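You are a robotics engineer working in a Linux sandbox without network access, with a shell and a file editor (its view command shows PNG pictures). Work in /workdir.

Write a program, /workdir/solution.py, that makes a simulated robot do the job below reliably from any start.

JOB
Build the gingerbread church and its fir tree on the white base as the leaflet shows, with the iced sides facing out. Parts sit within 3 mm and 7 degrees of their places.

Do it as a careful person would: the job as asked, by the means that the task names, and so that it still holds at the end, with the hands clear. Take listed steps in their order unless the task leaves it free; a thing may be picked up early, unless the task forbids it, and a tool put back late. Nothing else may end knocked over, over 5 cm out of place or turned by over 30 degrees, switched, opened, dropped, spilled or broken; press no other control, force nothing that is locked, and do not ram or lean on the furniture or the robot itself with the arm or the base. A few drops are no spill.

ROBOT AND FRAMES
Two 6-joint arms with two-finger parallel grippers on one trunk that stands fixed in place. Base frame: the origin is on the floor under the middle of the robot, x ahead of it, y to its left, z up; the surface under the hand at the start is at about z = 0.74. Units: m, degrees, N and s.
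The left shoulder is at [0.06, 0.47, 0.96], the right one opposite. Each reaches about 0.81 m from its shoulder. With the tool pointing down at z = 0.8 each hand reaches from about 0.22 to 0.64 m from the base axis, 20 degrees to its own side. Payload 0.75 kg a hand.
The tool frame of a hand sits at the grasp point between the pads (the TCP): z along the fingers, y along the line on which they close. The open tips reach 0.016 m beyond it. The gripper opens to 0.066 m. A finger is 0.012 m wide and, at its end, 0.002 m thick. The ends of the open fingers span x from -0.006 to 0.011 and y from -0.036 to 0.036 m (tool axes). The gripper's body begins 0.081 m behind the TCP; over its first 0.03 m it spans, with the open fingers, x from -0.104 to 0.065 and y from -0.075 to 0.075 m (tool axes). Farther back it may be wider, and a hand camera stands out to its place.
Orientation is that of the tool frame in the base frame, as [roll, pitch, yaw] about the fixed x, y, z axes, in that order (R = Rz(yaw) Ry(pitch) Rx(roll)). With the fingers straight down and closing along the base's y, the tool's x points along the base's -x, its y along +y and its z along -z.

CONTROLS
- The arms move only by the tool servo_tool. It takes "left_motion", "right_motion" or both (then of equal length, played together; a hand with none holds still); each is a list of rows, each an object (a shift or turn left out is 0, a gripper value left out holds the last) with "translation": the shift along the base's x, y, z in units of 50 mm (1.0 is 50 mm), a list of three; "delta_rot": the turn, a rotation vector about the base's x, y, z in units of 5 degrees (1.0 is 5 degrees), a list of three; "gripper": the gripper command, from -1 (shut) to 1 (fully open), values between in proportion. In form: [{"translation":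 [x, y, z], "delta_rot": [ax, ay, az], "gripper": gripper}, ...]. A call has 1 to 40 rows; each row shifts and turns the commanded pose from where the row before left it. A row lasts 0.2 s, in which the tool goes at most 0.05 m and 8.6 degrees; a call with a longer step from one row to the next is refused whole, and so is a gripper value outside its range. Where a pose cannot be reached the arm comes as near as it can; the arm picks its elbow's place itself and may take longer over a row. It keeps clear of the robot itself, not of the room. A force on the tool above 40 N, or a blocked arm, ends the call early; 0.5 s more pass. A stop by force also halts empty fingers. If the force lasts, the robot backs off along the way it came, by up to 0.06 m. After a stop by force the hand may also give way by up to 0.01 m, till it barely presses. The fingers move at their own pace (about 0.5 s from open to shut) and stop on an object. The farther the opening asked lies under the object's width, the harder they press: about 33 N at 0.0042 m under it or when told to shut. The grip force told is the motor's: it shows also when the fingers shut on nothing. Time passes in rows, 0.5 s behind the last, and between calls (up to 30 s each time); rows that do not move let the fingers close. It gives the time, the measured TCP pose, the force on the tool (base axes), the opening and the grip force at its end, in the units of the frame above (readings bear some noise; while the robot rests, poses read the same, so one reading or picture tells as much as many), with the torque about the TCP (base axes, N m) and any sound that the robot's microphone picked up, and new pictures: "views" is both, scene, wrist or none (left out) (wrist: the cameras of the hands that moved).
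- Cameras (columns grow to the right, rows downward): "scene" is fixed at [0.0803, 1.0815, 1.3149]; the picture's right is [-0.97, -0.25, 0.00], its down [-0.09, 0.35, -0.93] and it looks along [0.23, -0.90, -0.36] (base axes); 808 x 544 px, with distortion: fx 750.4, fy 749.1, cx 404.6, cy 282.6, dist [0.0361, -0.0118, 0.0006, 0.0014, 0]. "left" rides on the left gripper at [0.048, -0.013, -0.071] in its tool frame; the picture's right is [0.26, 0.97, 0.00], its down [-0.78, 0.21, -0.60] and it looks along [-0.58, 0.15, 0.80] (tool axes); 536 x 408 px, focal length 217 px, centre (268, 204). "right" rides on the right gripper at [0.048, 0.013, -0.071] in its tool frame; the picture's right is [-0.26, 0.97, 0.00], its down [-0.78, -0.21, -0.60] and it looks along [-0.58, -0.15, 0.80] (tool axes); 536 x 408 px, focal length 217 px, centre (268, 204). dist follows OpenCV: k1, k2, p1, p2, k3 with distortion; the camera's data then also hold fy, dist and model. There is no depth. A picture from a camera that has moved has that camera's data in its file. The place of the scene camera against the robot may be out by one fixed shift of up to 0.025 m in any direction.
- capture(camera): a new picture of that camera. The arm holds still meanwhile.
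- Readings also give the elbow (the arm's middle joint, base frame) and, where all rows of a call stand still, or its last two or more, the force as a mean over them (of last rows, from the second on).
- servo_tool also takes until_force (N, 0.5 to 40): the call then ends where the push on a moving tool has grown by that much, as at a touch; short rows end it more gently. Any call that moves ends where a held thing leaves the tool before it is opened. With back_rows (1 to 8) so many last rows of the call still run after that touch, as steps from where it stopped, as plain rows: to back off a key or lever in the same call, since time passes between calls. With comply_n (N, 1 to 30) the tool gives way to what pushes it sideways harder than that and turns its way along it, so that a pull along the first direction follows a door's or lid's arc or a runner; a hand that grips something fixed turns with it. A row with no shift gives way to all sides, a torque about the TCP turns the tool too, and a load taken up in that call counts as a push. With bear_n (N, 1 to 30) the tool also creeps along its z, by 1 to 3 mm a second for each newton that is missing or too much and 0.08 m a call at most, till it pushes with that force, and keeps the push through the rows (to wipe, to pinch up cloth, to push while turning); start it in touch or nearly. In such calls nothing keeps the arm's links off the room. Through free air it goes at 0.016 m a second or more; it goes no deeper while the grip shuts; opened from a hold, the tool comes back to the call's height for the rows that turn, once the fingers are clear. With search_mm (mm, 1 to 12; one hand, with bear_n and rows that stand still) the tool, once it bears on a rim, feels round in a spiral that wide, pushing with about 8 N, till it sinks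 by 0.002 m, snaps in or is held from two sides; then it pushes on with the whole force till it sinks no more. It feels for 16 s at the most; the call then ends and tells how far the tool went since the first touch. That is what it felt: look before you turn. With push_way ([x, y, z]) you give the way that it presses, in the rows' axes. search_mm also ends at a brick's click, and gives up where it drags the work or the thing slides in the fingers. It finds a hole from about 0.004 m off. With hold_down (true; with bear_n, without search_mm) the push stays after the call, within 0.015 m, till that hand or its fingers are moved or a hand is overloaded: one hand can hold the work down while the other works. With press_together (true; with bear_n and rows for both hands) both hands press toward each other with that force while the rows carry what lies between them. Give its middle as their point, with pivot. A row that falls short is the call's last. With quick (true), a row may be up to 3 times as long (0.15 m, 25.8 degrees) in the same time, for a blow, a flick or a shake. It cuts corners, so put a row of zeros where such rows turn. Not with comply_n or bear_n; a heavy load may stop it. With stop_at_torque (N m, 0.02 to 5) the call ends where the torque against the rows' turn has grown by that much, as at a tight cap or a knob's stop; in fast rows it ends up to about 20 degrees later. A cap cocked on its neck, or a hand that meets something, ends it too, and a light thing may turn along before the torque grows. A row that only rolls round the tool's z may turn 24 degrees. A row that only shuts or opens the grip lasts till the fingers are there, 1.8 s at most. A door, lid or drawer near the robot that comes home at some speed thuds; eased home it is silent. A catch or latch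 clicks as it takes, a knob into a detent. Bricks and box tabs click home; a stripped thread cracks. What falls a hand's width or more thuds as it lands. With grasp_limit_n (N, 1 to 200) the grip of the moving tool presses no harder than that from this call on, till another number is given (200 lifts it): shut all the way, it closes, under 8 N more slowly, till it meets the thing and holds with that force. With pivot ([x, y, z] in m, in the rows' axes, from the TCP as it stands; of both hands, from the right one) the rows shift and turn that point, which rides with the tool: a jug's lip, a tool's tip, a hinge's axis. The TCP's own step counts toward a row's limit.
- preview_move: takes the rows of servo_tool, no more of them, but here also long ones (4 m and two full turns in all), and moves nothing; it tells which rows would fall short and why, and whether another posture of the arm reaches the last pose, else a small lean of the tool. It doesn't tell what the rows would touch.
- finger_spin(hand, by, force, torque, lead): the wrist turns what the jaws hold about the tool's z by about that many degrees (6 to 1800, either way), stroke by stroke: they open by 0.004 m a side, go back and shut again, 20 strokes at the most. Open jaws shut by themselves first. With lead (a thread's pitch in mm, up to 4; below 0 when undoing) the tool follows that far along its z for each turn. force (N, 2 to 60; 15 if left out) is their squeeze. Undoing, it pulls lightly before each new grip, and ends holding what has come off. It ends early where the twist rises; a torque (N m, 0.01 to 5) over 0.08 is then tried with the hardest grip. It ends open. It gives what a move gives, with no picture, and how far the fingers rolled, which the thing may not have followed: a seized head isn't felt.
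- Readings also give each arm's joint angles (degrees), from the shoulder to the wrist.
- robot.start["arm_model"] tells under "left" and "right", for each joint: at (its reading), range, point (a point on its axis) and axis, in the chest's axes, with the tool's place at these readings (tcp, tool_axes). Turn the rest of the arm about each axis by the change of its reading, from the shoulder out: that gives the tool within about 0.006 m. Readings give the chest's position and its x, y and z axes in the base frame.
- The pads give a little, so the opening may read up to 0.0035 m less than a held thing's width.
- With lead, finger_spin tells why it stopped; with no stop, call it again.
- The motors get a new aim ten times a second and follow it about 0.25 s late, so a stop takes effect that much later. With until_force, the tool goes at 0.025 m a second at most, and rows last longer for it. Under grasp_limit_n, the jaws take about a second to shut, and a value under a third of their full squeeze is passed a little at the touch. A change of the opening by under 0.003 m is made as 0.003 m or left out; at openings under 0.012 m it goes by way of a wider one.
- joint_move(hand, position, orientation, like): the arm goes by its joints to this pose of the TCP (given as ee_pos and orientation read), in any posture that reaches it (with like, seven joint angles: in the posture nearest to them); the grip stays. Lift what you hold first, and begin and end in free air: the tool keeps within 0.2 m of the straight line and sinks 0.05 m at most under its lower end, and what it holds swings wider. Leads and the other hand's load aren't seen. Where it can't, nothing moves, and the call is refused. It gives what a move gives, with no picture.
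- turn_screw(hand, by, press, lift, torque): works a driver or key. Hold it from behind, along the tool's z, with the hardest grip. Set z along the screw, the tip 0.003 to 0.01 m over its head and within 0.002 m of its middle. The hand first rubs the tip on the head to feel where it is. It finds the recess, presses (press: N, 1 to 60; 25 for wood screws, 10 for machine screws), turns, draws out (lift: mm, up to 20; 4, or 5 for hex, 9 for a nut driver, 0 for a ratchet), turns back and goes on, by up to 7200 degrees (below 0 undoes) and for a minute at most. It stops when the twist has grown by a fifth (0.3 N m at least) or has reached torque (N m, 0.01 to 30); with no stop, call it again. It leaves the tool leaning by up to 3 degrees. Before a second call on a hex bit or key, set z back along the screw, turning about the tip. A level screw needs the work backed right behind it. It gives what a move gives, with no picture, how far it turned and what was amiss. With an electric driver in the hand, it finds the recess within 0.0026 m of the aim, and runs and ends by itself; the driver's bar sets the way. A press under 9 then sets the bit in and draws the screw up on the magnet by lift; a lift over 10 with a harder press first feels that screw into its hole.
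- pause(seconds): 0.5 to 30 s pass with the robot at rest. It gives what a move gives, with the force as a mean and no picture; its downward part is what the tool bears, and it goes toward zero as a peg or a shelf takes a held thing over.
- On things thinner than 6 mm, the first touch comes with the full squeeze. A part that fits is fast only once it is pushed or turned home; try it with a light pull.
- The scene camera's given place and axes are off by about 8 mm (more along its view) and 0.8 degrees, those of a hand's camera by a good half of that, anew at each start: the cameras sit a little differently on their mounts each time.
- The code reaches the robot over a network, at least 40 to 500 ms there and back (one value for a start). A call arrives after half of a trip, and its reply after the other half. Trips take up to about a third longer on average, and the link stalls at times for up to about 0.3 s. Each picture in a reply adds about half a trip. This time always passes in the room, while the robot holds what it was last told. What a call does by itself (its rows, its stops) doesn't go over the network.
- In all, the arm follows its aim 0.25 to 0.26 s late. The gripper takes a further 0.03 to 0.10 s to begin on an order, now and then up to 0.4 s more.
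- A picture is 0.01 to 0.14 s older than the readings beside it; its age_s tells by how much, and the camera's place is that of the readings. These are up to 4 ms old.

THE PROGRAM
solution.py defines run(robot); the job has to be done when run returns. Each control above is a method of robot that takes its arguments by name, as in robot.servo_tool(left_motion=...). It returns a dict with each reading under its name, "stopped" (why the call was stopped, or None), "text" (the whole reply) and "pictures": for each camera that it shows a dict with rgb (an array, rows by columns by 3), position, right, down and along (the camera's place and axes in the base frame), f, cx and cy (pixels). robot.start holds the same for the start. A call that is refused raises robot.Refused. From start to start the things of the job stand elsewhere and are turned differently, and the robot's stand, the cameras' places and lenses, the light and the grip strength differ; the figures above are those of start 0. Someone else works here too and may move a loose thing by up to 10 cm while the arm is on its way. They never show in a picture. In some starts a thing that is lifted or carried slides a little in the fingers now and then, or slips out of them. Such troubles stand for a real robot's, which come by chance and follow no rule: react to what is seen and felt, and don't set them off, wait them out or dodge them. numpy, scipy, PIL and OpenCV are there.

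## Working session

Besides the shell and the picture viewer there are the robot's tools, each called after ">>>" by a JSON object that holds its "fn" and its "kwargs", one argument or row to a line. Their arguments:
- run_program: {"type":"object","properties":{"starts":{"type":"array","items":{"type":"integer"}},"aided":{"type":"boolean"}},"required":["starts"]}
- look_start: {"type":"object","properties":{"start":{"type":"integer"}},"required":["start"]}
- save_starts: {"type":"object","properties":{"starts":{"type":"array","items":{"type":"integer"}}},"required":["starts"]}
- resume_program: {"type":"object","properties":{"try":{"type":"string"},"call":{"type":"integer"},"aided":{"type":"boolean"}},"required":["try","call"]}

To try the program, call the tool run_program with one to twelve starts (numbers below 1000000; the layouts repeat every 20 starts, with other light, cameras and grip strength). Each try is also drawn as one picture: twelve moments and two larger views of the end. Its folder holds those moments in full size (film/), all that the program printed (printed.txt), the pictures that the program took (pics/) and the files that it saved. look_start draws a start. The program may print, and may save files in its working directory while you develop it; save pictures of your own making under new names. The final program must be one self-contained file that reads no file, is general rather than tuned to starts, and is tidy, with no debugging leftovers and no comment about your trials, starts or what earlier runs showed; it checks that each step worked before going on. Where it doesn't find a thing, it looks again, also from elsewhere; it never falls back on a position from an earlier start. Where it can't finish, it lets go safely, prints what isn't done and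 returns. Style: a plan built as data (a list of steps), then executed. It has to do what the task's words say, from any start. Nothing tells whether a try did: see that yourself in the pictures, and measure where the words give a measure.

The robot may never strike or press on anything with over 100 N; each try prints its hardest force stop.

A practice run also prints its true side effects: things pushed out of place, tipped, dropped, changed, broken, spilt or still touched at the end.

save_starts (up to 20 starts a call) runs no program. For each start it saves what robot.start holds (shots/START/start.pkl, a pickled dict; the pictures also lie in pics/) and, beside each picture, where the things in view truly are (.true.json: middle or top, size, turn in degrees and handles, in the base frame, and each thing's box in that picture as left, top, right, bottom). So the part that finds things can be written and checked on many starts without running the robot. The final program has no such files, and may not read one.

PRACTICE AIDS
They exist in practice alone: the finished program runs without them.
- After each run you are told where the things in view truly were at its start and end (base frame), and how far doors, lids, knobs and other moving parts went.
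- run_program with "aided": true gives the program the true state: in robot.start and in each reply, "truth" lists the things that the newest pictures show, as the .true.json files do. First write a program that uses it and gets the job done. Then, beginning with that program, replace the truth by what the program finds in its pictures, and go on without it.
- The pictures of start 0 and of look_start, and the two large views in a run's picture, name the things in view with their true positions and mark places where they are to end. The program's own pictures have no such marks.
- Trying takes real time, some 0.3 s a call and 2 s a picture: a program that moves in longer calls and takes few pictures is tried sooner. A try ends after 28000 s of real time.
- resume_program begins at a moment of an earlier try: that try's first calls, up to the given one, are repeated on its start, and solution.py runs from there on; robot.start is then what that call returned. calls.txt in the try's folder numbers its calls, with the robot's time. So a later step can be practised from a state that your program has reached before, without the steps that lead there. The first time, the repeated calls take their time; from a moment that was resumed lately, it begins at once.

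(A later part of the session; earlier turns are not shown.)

```bash
cd /workdir && cat runs/039_start112/printed.txt | head -60; cat dev/harness.py; wc -l src/*
```

```text
Mishap: the left hand cannot get there.
Mishap: the left hand cannot get there.
Mishap: the left hand cannot get there.
Mishap: the left hand cannot get there.
Mishap: the left hand cannot get there.
Mishap: the left hand cannot get there.
Mishap: the left hand cannot get there.
Mishap: the left hand cannot get there.
Stopped: the left hand cannot get there. Not in place: long wall, long wall, narrow tower wall, narrow tower wall, wide tower wall, wide tower wall, roof, roof, peppermint stick, tower lid, fir tree foot, spire foot, fir tree top, spire top
from common import *
from l_main import *
import l_main,a_geom,e_shapes,h_arm,traceback,copyreg,glob
SHAPES=[s for s in vars(e_shapes).values() if isinstance(s,Shape)]; SHAPES+=[s.stand for s in SHAPES if s.stand]
def shape_no(k): return SHAPES[k]
copyreg.pickle(Shape,lambda s:(shape_no,(SHAPES.index(s),)))
def fmt(x):
    if isinstance(x,Transfer):
        g=lambda g:g and '%s t%.0f'%(np.round(apply(g.tool,PAD)),np.arccos(np.clip(-g.tool[2,2],-1,1))/DEG)
        return '%.1f %s %s %s'%(x.cost,x.part.name,x.arm.hand,g(x.grip))+('' if x.meeting is None else ' -> %s %s at %s'%(x.taker.hand,g(x.second),np.round(x.meeting[:3,3])))
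    if isinstance(x,np.ndarray): return e6(x) if x.shape==(6,) else str(np.round(x,1))
    if isinstance(x,tuple): return ' '.join(map(fmt,x))
    return '%.2f'%x if isinstance(x,float) else str(x)
class Counted:
    def __init__(s,robot): s.r,s.n,s.start,s.last,s.Refused=robot,0,robot.start,robot.start,getattr(robot,'Refused',KeyError)
    def __getattr__(s,k):
        f=getattr(s.r,k)
        def g(**kw): s.n+=1; s.last=f(**kw); return s.last
        return g
class Log:
    def __init__(s,robot):
        s.robot,s.k,s.out,s.t0=robot,0,open('out.txt','w',buffering=1),time.time(); HOOK[0]=s.p; HOOK[1]=s.m; s.mv=open('moves.pkl','wb',buffering=0); os.makedirs('L',exist_ok=True)
        study=Arm.study
        def logged(a,*x): study(a,*x); s.shot(a,*x)
        Arm.study=logged
    def p(s,*a): print(s.robot.n,*map(fmt,a),file=s.out)
    def m(s,a,n,pace,touching): pickle.dump((s.robot.n,a.hand,n,pace,touching,a.wanted,a.q,a.aim,a.lead,0,a.force,a.reply['time']),s.mv)
    def shot(s,a,near=None):
        w=a.world; near=near or a.held or min([t for t in w.things if t.shape in GRIPS] or w.things,key=lambda t:norm(apply(t.pose,t.shape.boxes[-1,0])-apply(a.pose,(0,0,30))))
        pickle.dump(dict(hand=a.hand,view=a.view,cam=a.camera.pose,things=[(t.shape,t.pose) for t in w.things],q=a.q,opening=a.opening,truth=a.reply.get('truth'),focus=w.things.index(near) if near in w.things else 0,n=s.robot.n),open('L/%03d.pkl'%s.k,'wb'))
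        s.p('#%d'%s.k,a.hand[0],'t%.0f/%.0f'%(a.reply['time'],time.time()-s.t0),near.name,near.edges,near.match,int(near.area),float(near.alike),'|',*w.said); s.k+=1
    def save(s,arms,i):
        for a in arms: a.robot=None
        pickle.dump((arms,i,s.robot.n),open('state%02d.pkl'%i,'wb'))
        for a in arms: a.robot=s.robot
def dropper(log,R):
    move=Arm.move; S=dict(armed=False)
    def patched(a,path=(),opening=None,look=None,pace=1.0,**k):
        if S['armed'] and a.held and len(path) and pace==1.0:
            S['armed']=False; stops=between([a.wanted,*path],20); n=int(R.uniform(.1,.65)*len(stops))+1
            rows=a.rows(stops[:n],1.0)[:38]; g=2*(a.grip.width-a.grip.bite)/WIDEST-1; rows[max(0,len(rows)-4)]['gripper']=min(1,g+.3)
            a.read(a.robot.servo_tool(**{a.hand+'_motion':rows+[{},{'gripper':g}]})); a.wanted=a.q; part,a.held=a.held,None
            log.p('EVENT drop',part.name,part.pose[:3,3]); raise Lost(part,'was dropped')
        return move(a,path,opening,look,pace,**k)
    Arm.move=patched
    return S
def skewer(log,R):
    import k_skills
    line=k_skills.line_up; done=[]
    def patched(arm,target):
        p=arm.held
        if p.shape in done: return line(arm,target)
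        done.append(p.shape); a=R.uniform(0,6.28) if p.shape not in (ROOF,STICK) else R.choice([1,-1])*np.pi/2
        d=np.array([np.cos(a),np.sin(a),0])*(3.5 if p.shape in (ROOF,STICK) else 2.8); log.p('EVENT skew',p.name,d)
        return line(arm,lambda:shifted(target(),d))
    k_skills.line_up=patched
def load_state(path,robot):
    arms,first,robot.n=pickle.load(open(path,'rb'))
    for a in arms: a.robot=robot
    for t in arms[0].world.things:
        if isinstance(t.placed,Step): t.placed=next(s for s in PLAN if s.shape is t.shape and np.allclose(s.place,t.placed.place,atol=1))
    return arms
def go(robot,resume=None,last=16,drops=(),skip=(),skew=False):
    robot=Counted(robot); log=Log(robot)
    if skew: skewer(log,np.random.default_rng(int(robot.start['left_ee_pos'][0]*1e4)))
    D=dropper(log,np.random.default_rng(int(robot.start['left_ee_pos'][0]*1e4))); gone=[]
    l_main.unfinished=lambda w:[s for s in unfinished(w) if not any(s is g for g in gone)]
    def step(arms,mishaps):
        w=arms[0].world; i=[s is (l_main.unfinished(w) or PLAN[-1:])[0] for s in PLAN].index(True)
        if not mishaps: log.save(arms,i); log.p('STEP',i,PLAN[i].shape.name)
        if drops:
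            w.spots=[]
            if not mishaps: D['armed']=i in drops
            if len(mishaps)>=4 or i in skip or sum('nowhere' in str(m) for m in mishaps):
                log.p('EVENT skip',i); get_clear(arms)
                for a in arms:
                    if a.held:
                        with suppress(Trouble): put_away(a)
                    if a.held: p=a.held; a.held=None; a.move(opening=60,rest=2); w.things.remove(p)
                w.missing.clear(); mishaps.clear(); gone.append(PLAN[i])
                if not l_main.unfinished(w): raise SystemExit
                return step(arms,mishaps)
        if i>=last or (last==0 and w.missing): raise SystemExit
    HOOK[2]=step
    try:
        if resume:
            arms=load_state(resume,robot); it=iter(arms)
            l_main.World=lambda:arms[0].world; l_main.Arm=lambda *a:next(it); l_main.take_stock=lambda *a:0
        l_main.run(robot)
    except SystemExit: pass
    except Exception: traceback.print_exc(file=log.out)
      0 src/__pycache__
     98 src/a_geom.py
    124 src/c_render.py
    133 src/d_match.py
    194 src/e_shapes.py
    121 src/f_kin.py
    377 src/g_world.py
    148 src/h_arm.py
    408 src/i_plan.py
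    291 src/j_find.py
    410 src/k_skills.py
     77 src/l_main.py
   2381 totalwc: src/__pycache__: Is a directory
```

```bash
cd /workdir && cat src/i_plan.py
```

```text
from h_arm import *  # DEV

# ---------------------------------------------------------------- finding free ways and good grips

ROOM = 22.0  # kept around everything on the way
STAND_OFF = 40.0  # from here the open hand goes straight to its grip
LIFT = 28.0  # a part is drawn straight up this far
TALLEST = 130.0  # a part that is not yet found may reach this high anywhere
ROBOT_FRONT = 182.0
ROBOT_STAND = at(ROBOT_FRONT - 200, 0, 632), (200, 1000, 200)


def box_balls(shape, frame):
    """Small balls along the edges of a shape's boxes."""
    points = []
    for middle, half in shape.boxes:
        grid = np.array(list(product(*[np.linspace(-1, 1, int(h / 9) + 2) if h > 5 else [0.0] for h in half])))
        points.append(middle + grid[np.abs(grid).max(1) == 1] * (half - 3))
    points = apply(frame, np.vstack(points))
    return np.c_[points, np.full(len(points), 4.5)]


def loaded_balls(arm, opening=None):
    """Balls for a hand and what it holds."""
    load = [box_balls(arm.held.shape, arm.held.local)] if arm.held else []
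    return np.vstack([hand_balls(opening or arm.opening), *load])


def arm_balls(arm, q, balls):
    """Middles and radii of the given balls of the hand and of balls along the forearm."""
    tool, points, _ = arm.linkage(q)
    forearm = points[:, 2:3] + np.linspace(0, 1, 7)[:, None] * (points[:, 3:4] - points[:, 2:3])
    return np.concatenate([apply(tool, balls[:, :3]), forearm], 1), np.r_[balls[:, 3], np.full(7, 38.0)]


class Obstacles:
    """The things and the robot's stand as boxes, a slope for the leaflet behind them, and the other arm."""

    def __init__(self, arm, without=(), other_at=None):
        self.arm, other = arm, arm.other
        self.boxes = [(thing.pose @ pose(middle), half) for thing in arm.world.things
                      if thing is not arm.held and thing not in without for middle, half in thing.shape.boxes]
        mat = arm.world.things[0].pose
        back = max([450] + [frame[0, 3] + np.abs(frame[0, :3]) @ half for frame, half in self.boxes[1:]])
        self.boxes.append((mat @ pose((back + 30, 0, 0), ry(-50 * DEG)) @ pose((200, 0, -100)), (200, 1000, 100)))
        self.boxes.append(ROBOT_STAND)
        if arm.world.missing:
            self.boxes.append((mat, (1000, 1000, TALLEST)))
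        q = other.q[None] if other_at is None else other.joints_for(np.array(other_at))
        middles, radii = arm_balls(other, q, hand_balls(other.opening))
        self.other = np.vstack(middles), np.tile(radii, len(q))

    def from_other(self, q, balls):
        """For each set of joint angles, how far the arm is from the other one (up to 40 mm)."""
        (middles, radii), (others, sizes) = arm_balls(self.arm, q, balls), self.other
        least = np.full(len(q), 40.0)
        near = (others.max(0) + 120 > middles.min(1)) & (others.min(0) - 120 < middles.max(1))
        for k in np.nonzero(near.all(1))[0]:
            least[k] = min(least[k], (cdist(middles[k], others) - radii[:, None] - sizes).min() - 10)
        return least

    def gaps(self, q, balls):
        """For each set of joint angles, how far the arm is from the nearest obstacle (up to 40 mm)."""
        middles, radii = arm_balls(self.arm, q, balls)
        least = self.from_other(q, balls)
        low, high = (middles - radii[:, None]).min(1) - 40, (middles + radii[:, None]).max(1) + 40
        for frame, half in self.boxes:
            reach = np.abs(frame[:3, :3]) @ half
            near = ((frame[:3, 3] + reach > low) & (frame[:3, 3] - reach < high)).all(1)
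            if near.any():
                out = np.abs(apply(inv(frame), middles[near])) - half
                apart = np.linalg.norm(np.maximum(out, 0), axis=-1) + np.minimum(out.max(-1), 0)
                least[near] = np.minimum(least[near], (apart - radii).min(1))
        return least

    def hidden(self, eyes, points):
        """For each place of a camera, the share of the points that it cannot see."""
        rays = eyes[:, None] - points
        rays /= np.linalg.norm(rays, axis=-1, keepdims=True)
        samples = (points + np.arange(10, 140, 7)[:, None, None, None] * rays).reshape(-1, 3)
        blocked = KDTree(self.other[0]).query(samples, distance_upper_bound=12)[0] < 12
        for frame, half in self.boxes:
            if norm(frame[:3, 3] - points.mean(0)) < 170 and max(half) < 200:
                blocked |= (np.abs(apply(inv(frame), samples)) < half).all(1)
        return blocked.reshape(-1, *rays.shape[:2]).any(0).mean(1)


def route(arm, goal, opening=None):
    """A path of joint angles to the goal that keeps the arm and its load clear of everything."""
    balls, obstacles, chance = loaded_balls(arm, opening), Obstacles(arm), np.random.default_rng(0)
    end_gaps = obstacles.gaps(np.array([arm.wanted, goal]), balls) - 1.5
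    if leeway(goal) < -9 or end_gaps[1] < -14:
        raise Trouble(f"the {arm.hand} hand cannot get there")
    if end_gaps[1] < 0:  # DEV
        note("EVENT goal gap", float(end_gaps[1]))  # DEV
    rise_and_fold = np.array([[0, -1, 0, 0, 1, 0], [0, -1, 1.6, 0, -0.6, 0]]) * DEG
    paths = [[arm.wanted, goal]]
    for size in np.linspace(3, 45, 500):
        shares = np.abs(chance.normal(0, 0.12, (2, 1))) * [[1], [-1]] + [[0], [1]]
        vias = arm.wanted + shares * (goal - arm.wanted) + chance.uniform(0, size, (2, 2)) @ rise_and_fold
        vias = np.clip(vias + chance.normal(0, 0.12 * size * DEG, (2, 6)), LOWEST + 4 * DEG, HIGHEST - 4 * DEG)
        paths.append([arm.wanted, *vias, goal])
    best = (-np.inf, None)
    for path in paths:
        for shift, turn in ((60, 30), (12, 6)):
            q = between(path, shift, turn)
            tips = chain(arm.hand, np.vstack([arm.wanted, goal, q]))[0][:, :3, 3]
            needed = np.minimum(ROOM, (end_gaps + 0.25 * cdist(tips[2:], tips[:2])).min(1))
            spare = (obstacles.gaps(q, balls) - needed).min()
            if spare <= best[0]:
                break
        else:
            best = (spare, path[1:])
            if spare >= 0:
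                break
    if best[0] < -8:
        raise Trouble(f"there is no free way for the {arm.hand} arm")
    return best[1]


def make_room(arm, q):
    """Parks the other arm if it is empty and in the way of these joint angles."""
    if not arm.other.held and Obstacles(arm).from_other(q, hand_balls(WIDEST)).min() < (40 if arm.held else 25):
        park(arm.other)


def travel(arm, tool, opening=None, look=None):
    """Goes to a pose by a free way."""
    goal = arm.joints_for(tool)
    make_room(arm, between([arm.wanted, goal], 40, 20))
    arm.move(route(arm, goal, opening), opening, look)


def parking(arm):
    return pose(shoulder(arm.hand) + (190, 0, 80), DOWN)


def park(arm):
    if norm(gap(parking(arm), arm.pose)[:3]) > 40:
        arm.move(route(arm, arm.joints_for(parking(arm))))


def backed(tool, by=STAND_OFF):
    return tool @ pose((0, 0, -by))


def raised(tool, part):
    """The tool's pose once it has drawn the part up and out; the halved parts reach deepest into each other."""
    return shifted(tool, UP * LIFT * (2 if part.shape in (TREE_TOP, SPIRE_TOP) else 1))


def viewpoint(arm, points, towards, distance, other_at=None):
    """A free tool pose whose camera sees the points, as nearly as it can from one of the given directions."""
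    lens, middle, towards = arm.view.lens, points.mean(0), np.array(towards, float)
    free = shrunk(hand_mask(lens, arm.camera.local, WIDEST) == 0, 22)

    def cut_off(eyes):
        pixels = lens.project((points - eyes[..., None, :3, 3]) @ eyes[..., :3, :3])
        u, v = np.moveaxis(np.clip(pixels, 0, (lens.width - 1, lens.height - 1)).astype(int), -1, 0)
        return 1 - free[v, u].mean(-1)

    ray = lens.rays((lens.width / 2, 0.25 * lens.height))
    onto_ray = orthonormal([(1, 0, 0), np.cross(ray, (1, 0, 0)) / norm(ray), ray / norm(ray)]).T
    turns = rz(np.arange(0, 360, 20) * DEG)
    axes = (turns[:, None] @ ry(np.pi + np.arange(5, 96, 13) * DEG)).reshape(-1, 1, 3, 3)
    cameras = np.vstack([pose(middle - axes[..., 2] * (distance + farther), axes @ turns @ onto_ray)
                         for farther in (0, 35, 75, 125, 190)])
    q = arm.joints_for(cameras @ inv(arm.camera.local))
    effort = np.where(leeway(q) > 5, 0.3 * np.abs(q - arm.q).max(-1) + 0.3 * cameras[..., 2, 1], np.inf)
    effort += 3 * cut_off(cameras)
    rolls = np.arange(len(q)), effort.argmin(1)
    cameras, q, costs = np.r_[[arm.camera.pose], cameras[rolls]], np.r_[[arm.q], q[rolls]], np.r_[-0.25, effort[rolls]]
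    costs[0] += 6 * cut_off(arm.camera.pose)
    sights = cameras[:, :3, 3] - middle
    costs += np.abs(np.linalg.norm(sights, axis=1) - distance) / 70
    costs += np.sqrt(8 * cdist(sights, towards, "cosine").min(1))
    some = np.argsort(costs)[:min(200, np.isfinite(costs).sum())]
    obstacles = Obstacles(arm, [arm.other.held], other_at)
    some = some[obstacles.gaps(q[some], hand_balls(WIDEST)) > 28]
    if not len(some):
        return None
    return arm.tool_at(q[some[np.argmin(costs[some] + 4 * obstacles.hidden(cameras[some, :3, 3], points))]])


# tool: its pose in the part's frame; bite: how far under the width the fingers close; force: the least squeeze wanted
Grip = namedtuple("Grip", "tool width opening bite force flat cost")
FIRM, LIGHT = (3.1, 20.0), (1.8, 3.0)  # bite and force for a plate; the top of the fir tree is soft


def grips_at(spots, yaws, tilts, width, opening, squeeze, flat=True):
    """Grips on spots (x, y, z, cost) of a part, closing along its y turned by a yaw, leaning sideways."""
    return [Grip(pose(spot[:3], rz(yaw * DEG) @ ry(tilt * DEG) @ DOWN) @ pose(-PAD), width, opening, *squeeze, flat,
                 spot[3] + (tilt / 45) ** 2) for spot, yaw, tilt in product(spots, yaws, tilts)]


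def plate_grips(*spots, tilts=range(-80, 81, 10), squeeze=FIRM):
    spots = {(x * sign, 0, z, cost) for x, z, cost in spots for sign in (-1, 1)}
    return grips_at(sorted(spots), (0, 180), tilts, 8.0, 26.0, squeeze)


def low_grips(*spots, squeeze=FIRM):
    """Grips on a plate from below and from the sides, which leave its top free."""
    grips = plate_grips(*[(x, z, 0) for x, z in spots], tilts=range(90, 271, 18), squeeze=squeeze)
    return [grip._replace(cost=1) for grip in grips if apply(grip.tool, PAD)[0] * grip.tool[0, 2] < 10]


def edge_grips(x, z, across, width, squeeze=(5.5, 12.0)):
    """Grips from edge to edge of a plate that lies on its face, closing at an angle to its height."""
    turns = [ry((across + half) * DEG) @ rx(side * DEG) for half, side in product((0, 180), (-90, 90))]
    spots, opening = [(0, 0, 3.5, 0), (0, 0, 5, 1.5)], min(width + 16, WIDEST)
    level = grips_at(spots, [0], range(-45, 46, 15), width, opening, squeeze)
    return [grip._replace(tool=pose((x, 0, z), turn) @ grip.tool, flat=False) for turn, grip in product(turns, level)]


FALLEN_GRIPS = {
    GABLE: low_grips((0, 16), (30, 28)) + edge_grips(0, 3.5, 90, 56),
    LONG_WALL: low_grips((0, 16), (42, 26)) + edge_grips(-49, 41, 0, 58) + edge_grips(49, 41, 0, 58),
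    NARROW_WALL: low_grips((0, 18), (0, 50)) + edge_grips(0, 30, 90, 42) + edge_grips(0, 90, 90, 42),
    WIDE_WALL: low_grips((0, 18), (10, 50)) + edge_grips(0, 30, 90, 54) + edge_grips(0, 90, 90, 54),
    TREE_FOOT: low_grips((0, 10)) + edge_grips(0, 3.5, 90, 30),
    SPIRE_FOOT: low_grips((0, 10)) + edge_grips(0, 9, 90, 50),
    TREE_TOP: low_grips((13, 8), squeeze=LIGHT) + edge_grips(0, 22, 90, 47, LIGHT),
    SPIRE_TOP: low_grips((13, 9)) + edge_grips(0, 2, 90, 50),
}
GRIPS = {
    GABLE: plate_grips((0, 78, 0), (20, 68, 0.6)),
    LONG_WALL: plate_grips((0, 52, 0), (10, 55, 0.5), (25, 55, 1.2), (44, 55, 2.5)),
    NARROW_WALL: plate_grips((0, 108, 0), (10, 116, 0.5), (8, 88, 0.4)),
    WIDE_WALL: plate_grips((0, 108, 0), (0, 117, 0.2), (7, 118, 0.4), (15, 116, 0.7), (14, 88, 0.7)),
    TREE_FOOT: plate_grips((0, 26, 0), (12, 40, 0.8)),
    SPIRE_FOOT: plate_grips((0, 23, 0), (10.5, 44, 0.8)),
    TREE_TOP: plate_grips((0, 55, 0), (0, 34, 0.5), squeeze=LIGHT),
    SPIRE_TOP: plate_grips((0, 64, 0), (0, 40, 0.5)),
    ROOF: grips_at([(0, 0, 17.5, 0)], range(0, 360, 15), range(-50, 51, 10), 20.0, 44.0, (4.3, 17.0), flat=False),
    STICK: grips_at([(0, 0, 3, 0), (-20, 0, 3, 0.7), (20, 0, 3, 0.7)], (0, 180), range(-50, 51, 10), 10.2, 28.0,
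                    (2.1, 3.5)),
    LID: [grip for yaw, width, cost in ((90, 58.0, 0), (0, 64.0, 15))
          for grip in grips_at([(0, 0, 12, cost)], (yaw, yaw + 180), range(-60, 61, 10), width, WIDEST, (5.5, 16.0))],
}


def strain(arm, part, tools, openings):
    """How ill each row of tool poses suits the arm: infinite if out of reach or not free."""
    q, obstacles = arm.joints_for(tools), Obstacles(arm, [part], other_at=[parking(arm.other)])
    spare, costs = leeway(q).min(1), np.full(len(q), np.inf)
    smooth = np.abs(np.diff(q, axis=1)).max((1, 2)) < 70 * DEG
    for opening in set(openings):
        fit = (spare > 0) & smooth & np.equal(openings, opening)
        if fit.any():
            gaps = obstacles.gaps(q[fit].reshape(-1, 6), hand_balls(opening)).reshape(fit.sum(), -1).min(1)
            costs[fit] = np.where(gaps > 0.5, 3 * np.exp(-spare[fit] / 8) + 3 * np.exp(-np.abs(gaps) / 4), np.inf)
    return costs


def mistrust(arm, grips):
    """A cost for each grip that is like those with which the arm has failed."""
    return np.array([sum(1.5 * np.exp(-(norm(rotvec(grip.tool[:3, :3].T @ bad.tool[:3, :3])) / 0.4) ** 2)
                         for bad in arm.failed) for grip in grips])


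def slackened(grip):
    """The opening that lets go of a part."""
    return min(WIDEST, grip.width + 10)


def taking_costs(arm, part, places, grips):
    """The costs of taking the part, in a row for each place and a column for each grip."""
    tools = (np.array(places)[:, None] @ np.array([grip.tool for grip in grips])).reshape(-1, 4, 4)
    tools = np.stack([backed(tools), tools, raised(tools, part)], 1)
    return strain(arm, part, tools, [grip.opening for grip in grips] * len(places)).reshape(len(places), len(grips))


def placing_costs(arm, part, ways, grips):
    """For each grip, the cost of the best of the ways into the place, and which that is."""
    tools = ways[:, None] @ np.array([grip.tool for grip in grips])[:, None]
    tools = np.concatenate([tools, backed(tools[:, :, -1:], 30)], 2)
    costs = np.array([strain(arm, part, some, [slackened(grip) for grip in grips]) for some in tools])
    return costs.min(0) + [grip.cost for grip in grips] + mistrust(arm, grips), costs.argmin(0)


def lies(shape):
    """The poses in which a shape rests on a level surface without a stand."""
    if not shape.stand:
        return [np.eye(4)]
    turns = (0,) if shape is STICK else (-90, 90) if shape.sided else (-90,)
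    return [pose(UP * shape.size[1] / 2, rx(turn * DEG)) @ pose(-shape.middle) for turn in turns]


def free_places(part, lie=np.eye(4), most=300):
    """Poses on the mat, among the other things, at which the part would touch nothing."""
    mat, *others = part.world.things
    taken = np.vstack([box_balls(thing.shape, thing.pose)[:, :2] for thing in others if thing is not part])
    tries = np.random.default_rng(0).uniform([*taken.min(0), 0], [*taken.max(0), 360], (6000, 3))
    places = mat.pose @ [at(x, y, 0, yaw) for x, y, yaw in tries[Delaunay(taken).find_simplex(tries[:, :2]) >= 0]] @ lie
    outlines = apply(places, box_balls(part.shape, np.eye(4))[:, :3])[..., :2]
    room = np.minimum(KDTree(taken).query(outlines)[0], outlines[..., 0] - ROBOT_FRONT).min(1)
    return places[room >= min(ROOM, room.max())][:most]


def resting_places(part):
    if not part.stand:
        return free_places(part)
    return part.stand.pose @ [at(0, 0, part.shape.raised, yaw) for yaw in (0, 180)]


# An arm with the grips that it could use and what each would cost.
Choice = namedtuple("Choice", "arm grips costs")
# One arm takes the part and either goes one of the ways with it or leaves it to a taker, in the air or at rest.
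Transfer = namedtuple("Transfer", "cost part arm grip way meeting taker second in_air", defaults=[None] * 8)
RELAY_COST, DETOUR_COST = 2.5, 8.0


def hands_apart(first, second):
    """Whether two hands can hold a part at once with these grips."""
    if norm(apply(first.tool, PAD) - apply(second.tool, PAD)) < 14 or first.tool[:3, 2] @ second.tool[:3, 2] > 0.6:
        return False
    balls = [hand_balls(grip.opening if grip.flat else grip.width) for grip in (first, second)]
    middles = [apply(grip.tool, own[:, :3]) for grip, own in zip((first, second), balls)]
    return (cdist(*middles) - 1.15 * (balls[0][:, 3:] + balls[1][:, 3])).min() > 5


def meeting_in_air(part, arm, first, taker, second):
    """The cost and the pose at which one hand best passes the part to the other."""
    a, b = first.tool[:3, 2], second.tool[:3, :3] @ rx(DEG) @ UP
    side, up = (b - a) * SIDE[arm.hand] / norm(b - a), -(a + b) / norm(a + b)
    yaw, roll, pitch = np.array(list(product(range(-40, 41, 20), range(-30, 31, 15), range(-60, 1, 20)))).T * DEG
    turns = rz(yaw) @ ry(pitch) @ rx(roll) @ np.array([np.cross(side, up), side, up])
    height = arm.world.things[0].pose[2, 3] + 235 + 0.5 * max(0, part.shape.size[2] - 80)
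    places = np.vstack([pose((x, y, height), turns) for x, y in product((220, 300), (-70, 0, 70))])
    places = places @ pose(-apply(second.tool, PAD))
    holds = (arm, first), (taker, second)
    q = [hand.joints_for(np.stack([places @ grip.tool, backed(places @ grip.tool)], 1)) for hand, grip in holds]
    costs = sum(3 * np.exp(-leeway(own).min(1) / 12) for own in q) + 0.3 * (1 - places[:, 2, 2])
    some = np.argsort(costs)[:8]
    costs = costs[some] + sum(taking_costs(hand, part, places[some], [grip])[:, 0] for hand, grip in holds)
    return costs.min(), places[some[costs.argmin()]]


def relay_in_air(part, giver, taker):
    """The best way to pass a part from hand to hand."""
    best, costs, tried = Transfer(np.inf), RELAY_COST + giver.costs[:, None] + taker.costs, 0
    for i, j in zip(*np.unravel_index(np.argsort(costs, None), costs.shape)):
        first, second = giver.grips[i], taker.grips[j]
        if costs[i, j] >= best.cost or tried > 12:
            break
        if hands_apart(first, second):
            tried += 1
            cost, meeting = meeting_in_air(part, giver.arm, first, taker.arm, second)
            if costs[i, j] + cost < best.cost:
                best = Transfer(costs[i, j] + cost, part, giver.arm, first, None, meeting, taker.arm, second, True)
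    return best


def relay_at_rest(part, giver, taker):
    """The best way to put a part down and take it anew."""
    places, costs, grips = resting_places(part), RELAY_COST, []
    for choice in (giver, taker):
        some = np.argsort(choice.costs)[:3000 // len(places)]
        table = choice.costs[some] + taking_costs(choice.arm, part, places, [choice.grips[k] for k in some])
        costs = costs + table.min(1)
        grips.append([choice.grips[k] for k in some[table.argmin(1)]])
    k = costs.argmin()
    return Transfer(costs[k], part, giver.arm, grips[0][k], None, places[k], taker.arm, grips[1][k], False)


def go_between(arm, shape, taker):
    """The grips with which an arm could hold a plate for the taker, who can place it."""
    grips, order = GRIPS[shape] + FALLEN_GRIPS[shape], np.argsort(taker.costs)[:40]
    costs = [next((taker.costs[k] for k in order if hands_apart(grip, taker.grips[k])), np.inf) for grip in grips]
    return Choice(arm, grips, DETOUR_COST + np.add(costs, [grip.cost + 4 * (not grip.flat) for grip in grips]))


def present_grip(arm):
    return arm.grip._replace(tool=inv(arm.held.local))


def best_transfer(arms, parts, ways):
    """The cheapest way to bring one of the parts to its place, directly or by changes of grip."""
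    options, givers, shape = [Transfer(np.inf)], [], parts[0].shape

    def best():
        return min(options, key=lambda option: option.cost)

    def add_relays(takers):
        for taker, (part, giver) in product(takers, sorted(givers, key=lambda entry: entry[1].costs.min())):
            by_hand = taker.arm is not giver.arm and shape in FALLEN_GRIPS
            for relay in [relay_in_air] * by_hand + [relay_at_rest]:
                if RELAY_COST + giver.costs.min() + taker.costs.min() + 0.5 < best().cost:
                    options.append(relay(part, giver, taker))

    holding = [(arm.held, arm) for arm in arms if arm.held]
    for part, arm in holding or product(parts, arms):
        if holding:
            grips, taking = [present_grip(arm)], np.zeros(1)
        else:
            grips = GRIPS[shape] + (FALLEN_GRIPS.get(shape, []) if part.pose[2, 2] < 0.8 else [])
            taking = taking_costs(arm, part, [part.pose], grips)[0] + mistrust(arm, grips)
        placing, way = placing_costs(arm, part, ways, grips)
        k = np.argmin(taking + placing)
        options.append(Transfer(taking[k] + placing[k], part, arm, grips[k], way[k]))
        givers.append((part, Choice(arm, grips, taking + [0.4 * grip.cost for grip in grips])))
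    placers = [Choice(arm, GRIPS[shape], placing_costs(arm, parts[0], ways, GRIPS[shape])[0]) for arm in arms]
    add_relays(placers)
    if best().cost > RELAY_COST + DETOUR_COST and shape in FALLEN_GRIPS:
        add_relays([go_between(placer.arm.other, shape, placer) for placer in placers])
    if best().cost == np.inf:
        raise Lost(parts[0], "cannot be brought to its place by either arm")
    return best()
```

```bash
cd /workdir && cat src/k_skills.py src/l_main.py
```

```text
from j_find import *  # DEV

# ---------------------------------------------------------------- taking, passing on and placing

# shape: what is placed; anchor: the shape that it goes on; place: its pose on that; turns: yaws that do equally well;
# ways: rows of poses (against the place) that it may come in by; rim: how high it would sit if it missed its socket;
# release: where its place leaves it play, the pose (against the place) at which it is lined up and let go
Step = namedtuple("Step", "shape anchor place turns ways rim release", defaults=[None])
IN_GROOVE = spread((3, 0.7, 0.6), 0.8)  # the doubt about a part that has dropped into a groove


def check_seen(thing):
    if thing.area > 150 and thing.alike + 50 / thing.area < (0.45 if thing.match > 0.15 else 0.8):
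        raise Lost(thing, "is not where it was")


def squeezed(part, arm):
    """The part as it looks in the grip: a little thinner between the fingers, and the soft one as thin as their gap."""
    axis, middle, loss = inv(part.local)[:3, 1], part.shape.middle, 0.02 + 0.0006 * arm.squeeze
    if part.shape is TREE_TOP:
        loss = max(loss, 1 - (arm.opening + 0.03 * arm.squeeze - 0.3) / arm.grip.width)
    thinner = np.eye(3) - loss * np.outer(axis, axis)
    return Mesh(moved(part.shape.mesh.faces, pose(middle, thinner) @ pose(-middle)))


def shut(arm, part, grip):
    """Closes on the part no harder than it takes, a little harder after a mishap, and ties the part to the hand."""
    bite = grip.bite + 0.3 * min(len(arm.failed), 2) * grip.flat
    for allowance in (1, 0.8, 0.5, 0):
        arm.move(opening=grip.width - bite, rest=3)
        note("shut", bite, arm.opening, arm.squeeze)  # DEV
        if arm.squeeze > max(allowance * grip.force, 2 * EMPTY):
            break
        bite += min(0.1 + (1.1 * grip.force - arm.squeeze) / 8, 0.3 * grip.bite)
        arm.move(opening=slackened(grip), rest=2)
    else:
        raise Lost(part, "was not between the fingers")
    if arm.opening > grip.width + 2:
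        arm.move(opening=grip.opening, rest=2)
        raise Lost(part, "does not lie between the fingers as it should")
    hold = inv(part.pose) @ arm.pose @ pose(PAD)
    part.attach(arm)
    part.unsettle(spread((0.3, 1.0, 0.3), (2.0, 0.7, 1.5)), hold)
    square = 0.8 if grip.flat else 50
    arm.world.pin(part, arm, pose(PAD), inv(grip.tool), spread((50, 0.3, 50), (square, 50, square)))
    arm.held, part.mesh = part, squeezed(part, arm)


def grasp(arm, part, grip):
    arm.grip, planned = grip, part.local @ grip.tool

    def check_there():
        check_seen(part)
        if part.edges > 600 and (part.match < 0.05 or part.alike < 0.72):
            raise Lost(part, "does not lie as it seemed to")
        if norm(gap(part.local @ grip.tool, planned)[:3]) > 10:
            raise Trouble(f"the {part.name} has moved")

    travel(arm, backed(part.pose @ grip.tool), grip.opening, look=part)
    check_there()
    arm.move(arm.straight(backed(part.pose @ grip.tool, 30), backed(part.pose @ grip.tool, 1)), look=part, pace=0.4)
    check_there()
    note("grasp", gap(arm.pose, part.pose @ grip.tool))  # DEV
    arm.settle(part.pose @ grip.tool)
    shut(arm, part, grip)


def pick(arm, part, grip):
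    make_room(arm, arm.joints_for(shifted(part.pose @ grip.tool, [0 * UP, LIFT * UP])))
    grasp(arm, part, grip)
    arm.move(arm.straight(raised(arm.pose, part)), pace=0.2, look=True)


def let_go(arm, parent=None, groove=None):
    """Opens the hand and draws it back; the part stays with the parent, or with the other hand.

    groove: a pose on the parent into which the part drops, except along its length.
    """
    part, arm.held = arm.held, None
    if parent:
        part.attach(parent)
        part.mesh = part.shape.mesh
        part.unsettle(spread(1.5, 2.5), pose(part.shape.boxes[0, 0]))
        arm.world.jostle()
    if groove is not None:
        part.put(parent, parent.pose @ groove @ at((inv(groove) @ part.local)[0, 3], 0), IN_GROOVE)
    arm.move([arm.q], slackened(arm.grip), rest=1, touching=True)
    arm.move(arm.straight(backed(arm.pose)), pace=0.4, look=parent and part)


def lead(arm, places, **how):
    """Moves the held part straight through these poses."""
    arm.move(arm.straight(*[place @ inv(arm.held.local) for place in places]), **how)


def hover(arm, target):
    """Brings the held part to rest at a pose."""
    for _ in range(4):
        lead(arm, [target], pace=0.08)
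        off = gap(arm.held.pose, target)
        note("hover", off[:3], arm.force)  # DEV
        if norm(off[:2]) < 1.6 and abs(off[2]) < 2:
            return


def size_up(part, eyes):
    """Looks at a part with one camera after the other for as long as that shifts it."""
    for eye in (eyes[::-1] * 2)[:4]:
        before = part.local
        eye.look(part)
        if max(misplacement(part, part.parent.pose @ before)) < 2:
            return


def feel_in(arm, home, rim, eyes):
    """Lowers the held part in short presses; where it lands on the rim, lifts it and aims anew."""
    part, chance = arm.held, np.random.default_rng(0)
    firm = 7.4 + 0.09 * arm.grip.force  # newtons felt plus millimetres of lag that mean it goes no deeper

    def height():
        return part.pose[2, 3] - home()[2, 3]

    top = rim
    for misses in range(24):
        aside = chance.uniform(-1, 1, 2) * min(0.1 * misses, 1.5)
        hover(arm, shifted(home(), (*aside, top + 3)))
        aim = top - 3.5
        while True:
            lead(arm, [shifted(home(), (*aside, aim))], pace=0.06, touching=True)
            note("peck", misses, aside, untwist(inv(home()) @ part.pose), aim, arm.force, arm.squeeze)  # DEV
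            if arm.force[2] + height() - aim > firm or height() - aim > 7 or height() < 0.5:
                break
            aim = min(aim - 1.5, max(height() - (3.5 if height() > rim - 5 else 7), -2.5))
        arm.world.jostle()
        if height() < max(rim - 4, 3.5) or misses % 3 == 1:
            if misses % 6 == 4:
                part.unsettle(play_of(part).near / 2, play_of(part).pivot)
                arm.look()
            size_up(part, eyes)
            note("seen", untwist(inv(home()) @ part.pose))  # DEV
            if height() < 2 + 0.3 * min(misses, 0.8 * rim):
                return
        top = height()
    raise Trouble(f"the {part.name} does not go into its place")


def set_down(arm, place):
    """Puts the held part back on its stand or down on the mat."""
    part = arm.held
    on_stand = part.stand and norm(gap(place, part.stand.pose)[:2]) < 5
    support, rim = (part.stand, part.stand.shape.size[2]) if on_stand else (arm.world.things[0], 4)
    local = inv(support.pose) @ place
    travel(arm, shifted(place, UP * LIFT) @ inv(part.local), look=True)
    lead(arm, [shifted(support.pose @ local, UP * (rim + 4))], pace=0.3)
    feel_in(arm, lambda: support.pose @ local, rim, [arm])
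    let_go(arm, support)


def pass_on(move):
    """Leaves the part to the taker, from hand to hand or by putting it down."""
    if move.in_air:
        travel(move.arm, move.meeting @ inv(move.part.local), look=True)
        grasp(move.taker, move.part, move.second)
        let_go(move.arm)
        park(move.arm)
    else:
        set_down(move.arm, move.meeting)
        pick(move.taker, move.part, move.second)


def offset(part, home):
    """The way from where the middle of a part belongs to where it is."""
    return apply(part.pose, part.shape.middle) - apply(home, part.shape.middle)


def misplacement(part, home):
    """How far a part is from where it belongs, in millimetres and degrees."""
    turn = rotvec(home[:3, :3].T @ part.pose[:3, :3]) * ([0, 1, 1] if part.shape is STICK else 1)
    return norm(offset(part, home)), norm(turn) / DEG


def line_up(arm, target):
    """Brings the held part to rest exactly where it is to be let go."""
    for attempt in range(10):
        arm.world.jostle()
        lead(arm, [target()], pace=0.1, look=attempt % 4 == 0 and arm.held.shape is not STICK)
        off = offset(arm.held, target())
        note("line", untwist(inv(target()) @ arm.held.pose), arm.force)  # DEV
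        if attempt and norm(off) > 6:
            raise Trouble(f"the {arm.held.name} does not line up with its place")
        if max(norm(off[:2]), abs(off[2]) / 2, misplacement(arm.held, target())[1] / 2) < 0.5 + 0.07 * attempt:
            return


def watch(arm, part, stops):
    """Has the free arm look from the side at a part that the other will lead through these poses."""
    outline = box_balls(part.shape, stops[-2])[:, :3]
    lower = outline[outline[:, 2] < outline[:, 2].min() + 50]
    sides = [stops[-1][:3, :3] @ (0.55 * x, y, 0) + 0.65 * UP for x, y in product((-1, 1), repeat=2)]
    tool = viewpoint(arm, lower[::len(lower) // 14 + 1], sides, 150,
                     [*(stops @ inv(part.local)), backed(stops[-1] @ inv(part.local))])
    if tool is None or part.shape is STICK:  # from the side it is white on the white leaflet
        park(arm)
        return []
    if norm(gap(tool, arm.pose)) > 1:
        travel(arm, tool, WIDEST)
    return [arm]


def gauge(arm, stick):
    """Looks down on the stick with both ends in view, as only they show how far along its groove it lies."""
    tool = viewpoint(arm, apply(stick.pose, [(-65, 0, 5), (65, 0, 5)]), [UP], 170, [parking(arm.other)])
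    if tool is not None:
        travel(arm, tool, WIDEST, look=True)
        slides = pose(np.outer(np.linspace(-16, 16, 65), (1, 0, 0)))
        worth = Palette(arm.view, arm.camera.pose, stick, 700).worth(stick.pose @ slides)
        stick.local = stick.local @ slides[np.convolve(worth, np.ones(5), "same").argmax()]
        note("gauge", stick.local[:3, 3])  # DEV
        stick.unsettle(spread((2, 0, 0), 0))
        arm.study()
    return tool is not None


def nearest_turn(part, step, anchor):
    turns = [at(0, 0, 0, yaw) for yaw in step.turns]
    return max(turns, key=lambda turn: (anchor.pose @ step.place @ turn)[:3, 0] @ part.pose[:3, 0])


def sign_off(part, step, anchor, failures):
    """Counts the step as done if the part sits in its place; one with play may yet be slid sideways."""
    local = step.place @ nearest_turn(part, step, anchor)
    sideways = 1 if step.release is None else 0.15 if part.shape is STICK else 0.55
    off = offset(part, anchor.pose @ local) * (sideways, sideways, 1)
    if norm(off) < 3.5 + 0.2 * failures and misplacement(part, anchor.pose @ local)[1] < 6:
        part.attach(anchor)
        part.placed, part.due, part.snug = step, anchor.due @ local, step.release is None
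        play = 0.5 if part.snug else 2.0
        part.world.pin(part, anchor, step.place, local, spread((play, play, 0.3), (0.7, 0.3, 1)))
    return part.placed


def leave(arm, step, anchor, release, witness):
    """Lets go of a part in its place and makes sure that it has stayed there."""
    part, turn = arm.held, nearest_turn(arm.held, step, anchor)
    local = step.place @ turn
    if release is not None:
        try:
            line_up(arm, lambda: arm.world.the(BASE).pose @ anchor.due @ step.place @ release @ turn)
        except Lost as slip:  # from here it can only drop into its place
            print(f"Mishap: {slip} at its place.")
            arm.held = part
    let_go(arm, anchor, None if step.rim else local)
    if part.shape is STICK:
        gauge(arm, part)
    elif witness is not arm and max(misplacement(part, anchor.pose @ local)) > 1.2:
        witness.look(part)
    note("PLACED", part.name, untwist(inv(anchor.pose @ local) @ part.pose), offset(part, arm.world.the(BASE).pose @ anchor.due @ local))  # DEV
    check_seen(part)
    if not sign_off(part, step, anchor, len(arm.failed)):
        shift, angle = misplacement(part, anchor.pose @ local)
        raise Trouble(f"the {part.name} sits {shift:.0f} mm and {angle:.0f} degrees off")


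def place(arm, step, anchor, yaw, way):
    part, turn = arm.held, at(0, 0, 0, yaw)

    def home():
        return anchor.pose @ step.place @ turn

    first, *way = [inv(turn) @ stop @ turn for stop in way]
    travel(arm, home() @ first @ inv(part.local), look=part)
    eyes = [arm] + watch(arm.other, part, home() @ [first, *way, np.eye(4)])
    if part.match < 0.35:
        size_up(part, eyes)
    lead(arm, home() @ [first, way[0]], pace=0.35)
    size_up(part, eyes)
    check_seen(anchor)
    if way[1:]:
        lead(arm, home() @ way[1:], pace=0.3, look=part)
    note("above", untwist(inv(home()) @ part.pose))  # DEV
    if step.rim:
        feel_in(arm, lambda: home() @ pose(rotation=way[-1][:3, :3]), step.rim, eyes)
    leave(arm, step, anchor, step.release, eyes[-1])


def ways_of(step, anchor):
    last = np.eye(4) if step.rim else step.release
    return np.array([anchor.pose @ step.place @ np.array([*way, last]) @ at(0, 0, 0, yaw)
                     for yaw, way in product(step.turns, step.ways)])


def carry_out(step, arms):
    """Fetches a part for the step and places it."""
    anchor = arms[0].world.the(step.anchor)
    parts = [thing for thing in anchor.world.things if thing.shape is step.shape and not thing.placed]
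    parts = [part for part in parts if part.parent is anchor or part.haunts] or parts
    if not any(arm.held for arm in arms) and sign_off(parts[0], step, anchor, 0):
        return
    for _ in range(4):
        move = best_transfer(arms, parts, ways_of(step, anchor))
        note("transfer", move)  # DEV
        if not move.arm.held:
            pick(move.arm, move.part, move.grip)
        if move.meeting is None:
            return place(move.arm, step, anchor, *list(product(step.turns, step.ways))[move.way])
        pass_on(move)
    raise Trouble(f"no grip suits the {step.shape.name}")


def true_up(arms):
    """Slides back each placed part that a close look shows to have strayed within its play, the lowest first."""
    world = arms[0].world

    def strayed(part, tolerance):
        return part.placed and not part.snug and norm(offset(part, world.the(BASE).pose @ part.due)[:2]) > tolerance

    for attempt, part in product(range(3), sorted(world.things, key=lambda thing: thing.pose[2, 3])):
        tolerance = 1.9 + 0.3 * attempt
        if not strayed(part, tolerance):
            continue
        note("EVENT strayed", part.name, offset(part, world.the(BASE).pose @ part.due))  # DEV
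        step, release, anchor, grips = part.placed, part.placed.release, part.parent, GRIPS[part.shape]
        costs = np.vstack([taking_costs(arm, part, [part.pose], grips) for arm in arms]) + [grip.cost for grip in grips]
        if costs.min() < np.inf:
            arm, grip = list(product(arms, grips))[costs.argmin()]
            park(arm.other)
            world.jostle()
            if part.shape is STICK:  # it is slid without lifting, by fingertips that stay off the roofs
                gauge(arm, part)
                grip, release = grip._replace(tool=backed(grip.tool, 1.6 - 0.8 * attempt)), at(0, 0, 1)
            else:
                travel(arm, backed(part.pose @ grip.tool), grip.opening, look=part)
            if strayed(part, tolerance):
                part.placed = False
                grasp(arm, part, grip)
                leave(arm, step, anchor, release, arm)


def look_over(arms):
    """Makes sure from both sides that all that was placed is still there."""
    world = arms[0].world
    for arm in arms:
        park(arm.other)
        if glance(arm, world.the(BASE).pose[:2, 3], (-0.6, 0.7 * SIDE[arm.hand], 1), 330):
            note("over", *[(t.name, int(t.area), float(t.alike), t.match) for t in world.things if t.placed])  # DEV
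            for thing in world.things:
                if thing.placed:
                    check_seen(thing)


# ---------------------------------------------------------------- after a mishap


def withdraw(arm):
    """Gets a hand that is close to something clear: straight up with a part, straight back without."""
    if Obstacles(arm).gaps(arm.q[None], loaded_balls(arm))[0] < 8:
        arm.move(arm.straight(raised(arm.pose, arm.held) if arm.held else backed(arm.pose)), pace=0.3, look=True)


def get_clear(arms):
    """Settles which hand holds the part, if any, and gets both clear of the work."""
    for arm in arms:
        if arm.grip:
            arm.failed.append(arm.grip)
            if not arm.held and arm.opening < slackened(arm.grip) - 3:
                arm.move(opening=slackened(arm.grip), rest=2)
    for arm in arms:
        if arm.held and arm.held.parent is not arm:
            if arm.other.held:
                let_go(arm)
            else:
                arm.held.attach(arm)
    for arm in sorted(arms, key=lambda arm: arm.held is not None):
        with suppress(Trouble):
            withdraw(arm)


def lies_at(stick, place, arm):
    """Whether the stick lies in this groove or cradle, where its colour tells more than its edges."""
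    stick.put(stick.world.the(BASE), place, IN_GROOVE)
    return gauge(arm, stick) and stick.alike > 0.8


def find_again(arms, lost, step):
    """Looks for what has gone missing: first around where it was, then everywhere."""
    world, free, spots = arms[0].world, [arm for arm in arms if not arm.held], []
    if lost in world.things and not any(arm.held is lost for arm in arms):
        homes = [t.pose @ step.place for t in world.things if t.shape is step.anchor and lost.shape is step.shape]
        homes += list(resting_places(lost)) if lost.stand else []
        homes = [home for home in homes if norm(gap(home, lost.pose)[:2]) < 60]
        spots = [lost.pose[:2, 3] + aside for aside in ((0, -70), (50, 0), (0, 70), (-50, 0))]
        lost.haunts, lost.mesh, lost.placed = [lost.pose, *homes], lost.shape.mesh, lost.shape is BASE
        if not (lost.shape is STICK and homes and lies_at(lost, homes[0], nearer(free, spots[1]))):
            world.things.remove(lost)
            world.missing.append(lost)
    for where in (spots, world.spots):
        search(free, where)


def put_away(arm):
    """Sets down a part that cannot be placed: on its stand if that is in reach, or else on the mat."""
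    part = arm.held
    for places in (resting_places(part), *[free_places(part, lie) for lie in (*lies(part.shape), np.eye(4))]):
        costs = taking_costs(arm, part, places, [present_grip(arm)])[:, 0]
        if costs.min() < np.inf:
            with suppress(Trouble):
                set_down(arm, places[costs.argmin()])
            if not arm.held:
                return
            withdraw(arm)
from k_skills import *  # DEV

# ---------------------------------------------------------------- the plan, in the leaflet's order

PITCH = 35.6 * DEG  # of the roofs
ONE_WAY, BOTH_WAYS = (0,), (0, 180)
INTO_SLOT = [[at(0, 0, 42), at(0, 0, 20)]]
BETWEEN_GABLES = [[at(0, 0, 82, yaw), at(0, 0, 26, yaw), at(0, 0, 20)] for yaw in (-25, 25)]
AGAINST_TOWER = [[at(0, -22, 45), pose((0, -4, 20), rx(1.2 * DEG))]]
JUST_ABOVE = at(0, 0, 1.3)

PLAN = [
    Step(GABLE, BASE, at(NAVE - 61, 0, FLOOR, -90), ONE_WAY, INTO_SLOT, TAB),
    Step(GABLE, BASE, at(NAVE + 61, 0, FLOOR, 90), ONE_WAY, INTO_SLOT, TAB),
    Step(LONG_WALL, BASE, at(NAVE, 41, FLOOR, 180), ONE_WAY, BETWEEN_GABLES, TAB),
    Step(LONG_WALL, BASE, at(NAVE, -41, FLOOR, 0), ONE_WAY, BETWEEN_GABLES, TAB),
    Step(NARROW_WALL, BASE, at(TOWER + 23, 0, FLOOR, 90), ONE_WAY, [[at(0, 15, 42), at(0, 0, 20)]], TAB),
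    Step(NARROW_WALL, BASE, at(TOWER - 23, 0, FLOOR, -90), ONE_WAY, INTO_SLOT, TAB),
    Step(WIDE_WALL, BASE, at(TOWER, 26, FLOOR, 180), ONE_WAY, AGAINST_TOWER, TAB),
    Step(WIDE_WALL, BASE, at(TOWER, -26, FLOOR, 0), ONE_WAY, AGAINST_TOWER, TAB),
    *[Step(ROOF, BASE, at(NAVE, 0, 0, yaw) @ pose((0, -28, 90), rx(PITCH)), BOTH_WAYS,
           [[at(0, 0, 35), at(0, 2, 13)]], 0, at(0, 1.2, 1.5)) for yaw in (180, 0)],
    Step(STICK, BASE, at(NAVE, 0, 116.8), BOTH_WAYS, [[at(8, 0, 35), at(2, 0, 16)]], 0, at(0, 0, 5.5)),
    Step(LID, BASE, at(TOWER, 0, 126), BOTH_WAYS, [[at(0, 0, 35), at(0, 0, 15)]], 7, JUST_ABOVE),
    Step(TREE_FOOT, BASE, at(*TREE, FLOOR, 90), BOTH_WAYS, INTO_SLOT, TAB),
    Step(SPIRE_FOOT, LID, at(0, 0, 7.5, 90), BOTH_WAYS, [[at(0, 0, 35), at(0, 0, 16)]], 7.5, JUST_ABOVE),
    Step(TREE_TOP, TREE_FOOT, at(0, 0, TAB, 90), BOTH_WAYS, [[at(0, 0, 70), at(0, 0, 48)]], 20),
    Step(SPIRE_TOP, SPIRE_FOOT, at(0, 0, 7.5, 90), BOTH_WAYS, [[at(0, 0, 75), at(0, 0, 55)]], 23, JUST_ABOVE),
]
ATTEMPTS = 8  # at any one step


def unfinished(world):
    return [step for step in PLAN if not any(thing.placed is step for thing in world.things)]


def build(arms):
    """Works through the plan; after a mishap it gets clear, finds what was lost and tries the step again."""
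    world, mishaps = arms[0].world, []
    take_stock(arms, [step.shape for step in PLAN])
    while unfinished(world) or mishaps:
        HOOK[2](arms, mishaps)  # DEV
        try:
            if mishaps:
                get_clear(arms)
                find_again(arms, getattr(mishaps[-1], "thing", None), (unfinished(world) or PLAN)[0])
            if world.missing:
                raise Trouble(f"the {world.missing[0].name} is nowhere to be seen")
            for step in unfinished(world)[:1]:
                carry_out(step, arms)
            true_up(arms)
            if not unfinished(world):
                look_over(arms)
            mishaps, arms[0].failed, arms[1].failed = [], [], []
        except Trouble as trouble:
            note("TROUBLE", trouble)  # DEV
            print(f"Mishap: {trouble}.")
            mishaps.append(trouble)
            if len(mishaps) == ATTEMPTS:
                raise


def run(robot):
    world = World()
    arms = [Arm(robot, world, hand) for hand in SIDE]
    arms[1].other, arms[0].other = arms
    try:
        build(arms)
    except (Trouble, robot.Refused) as trouble:
        print(f"Stopped: {trouble}. Not in place:", ", ".join(step.shape.name for step in unfinished(world)))
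        with suppress(Trouble, robot.Refused):
            get_clear(arms)
    for arm in sorted(arms, key=lambda arm: arm.held is not None):
        with suppress(Trouble, robot.Refused):
            if arm.held:
                put_away(arm)
            park(arm)
```

```bash
cd /workdir && ls runs/039_start112 runs/036_start92 | head -60; tail -50 runs/039_start112/calls.txt | cut -c1-220; grep -h "goal gap" runs/03[6-8]*/out.txt | awk '{print $NF}' | sort -n | head -30
```

```text
runs/036_start92:
L
calls.txt
film
film.png
moves.pkl
out.txt
pics
printed.txt
solution.py
state00.pkl
state01.pkl
state02.pkl
state03.pkl
state04.pkl
state05.pkl
state06.pkl
state07.pkl
state08.pkl
state09.pkl
state10.pkl
state11.pkl
state12.pkl
state13.pkl
state14.pkl
state15.pkl

runs/039_start112:
calls.txt
film
film.png
pics
printed.txt
solution.py
46 150.1 s servo_tool
47 151.6 s servo_tool
48 153.7 s servo_tool
49 160.0 s servo_tool
50 164.7 s servo_tool
51 170.3 s servo_tool
52 172.7 s servo_tool
53 174.0 s servo_tool
54 175.7 s servo_tool
55 176.8 s servo_tool
56 178.8 s servo_tool
57 183.4 s servo_tool
58 191.0 s servo_tool
59 195.4 s servo_tool
60 197.3 s servo_tool
61 198.2 s servo_tool
62 200.9 s servo_tool
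63 201.8 s servo_tool
64 202.7 s servo_tool
65 204.0 s servo_tool
66 205.1 s servo_tool
67 206.1 s servo_tool
68 207.2 s servo_tool
69 208.1 s servo_tool
70 209.0 s servo_tool
71 212.1 s servo_tool
72 214.2 s servo_tool
73 223.2 s servo_tool
74 227.2 s servo_tool
75 230.9 s servo_tool
76 233.1 s servo_tool
77 241.3 s servo_tool
78 247.5 s servo_tool
79 251.4 s servo_tool
80 255.0 s servo_tool
81 259.1 s servo_tool
82 262.8 s servo_tool
83 267.3 s servo_tool
84 271.9 s servo_tool
85 276.9 s servo_tool
86 286.5 s servo_tool
87 290.5 s servo_tool
88 291.4 s servo_tool
89 292.8 s servo_tool
90 293.9 s servo_tool
91 295.2 s servo_tool
92 296.1 s servo_tool
93 299.2 s servo_tool
94 301.1 s servo_tool
95 308.7 s servo_tool
-5.49
```

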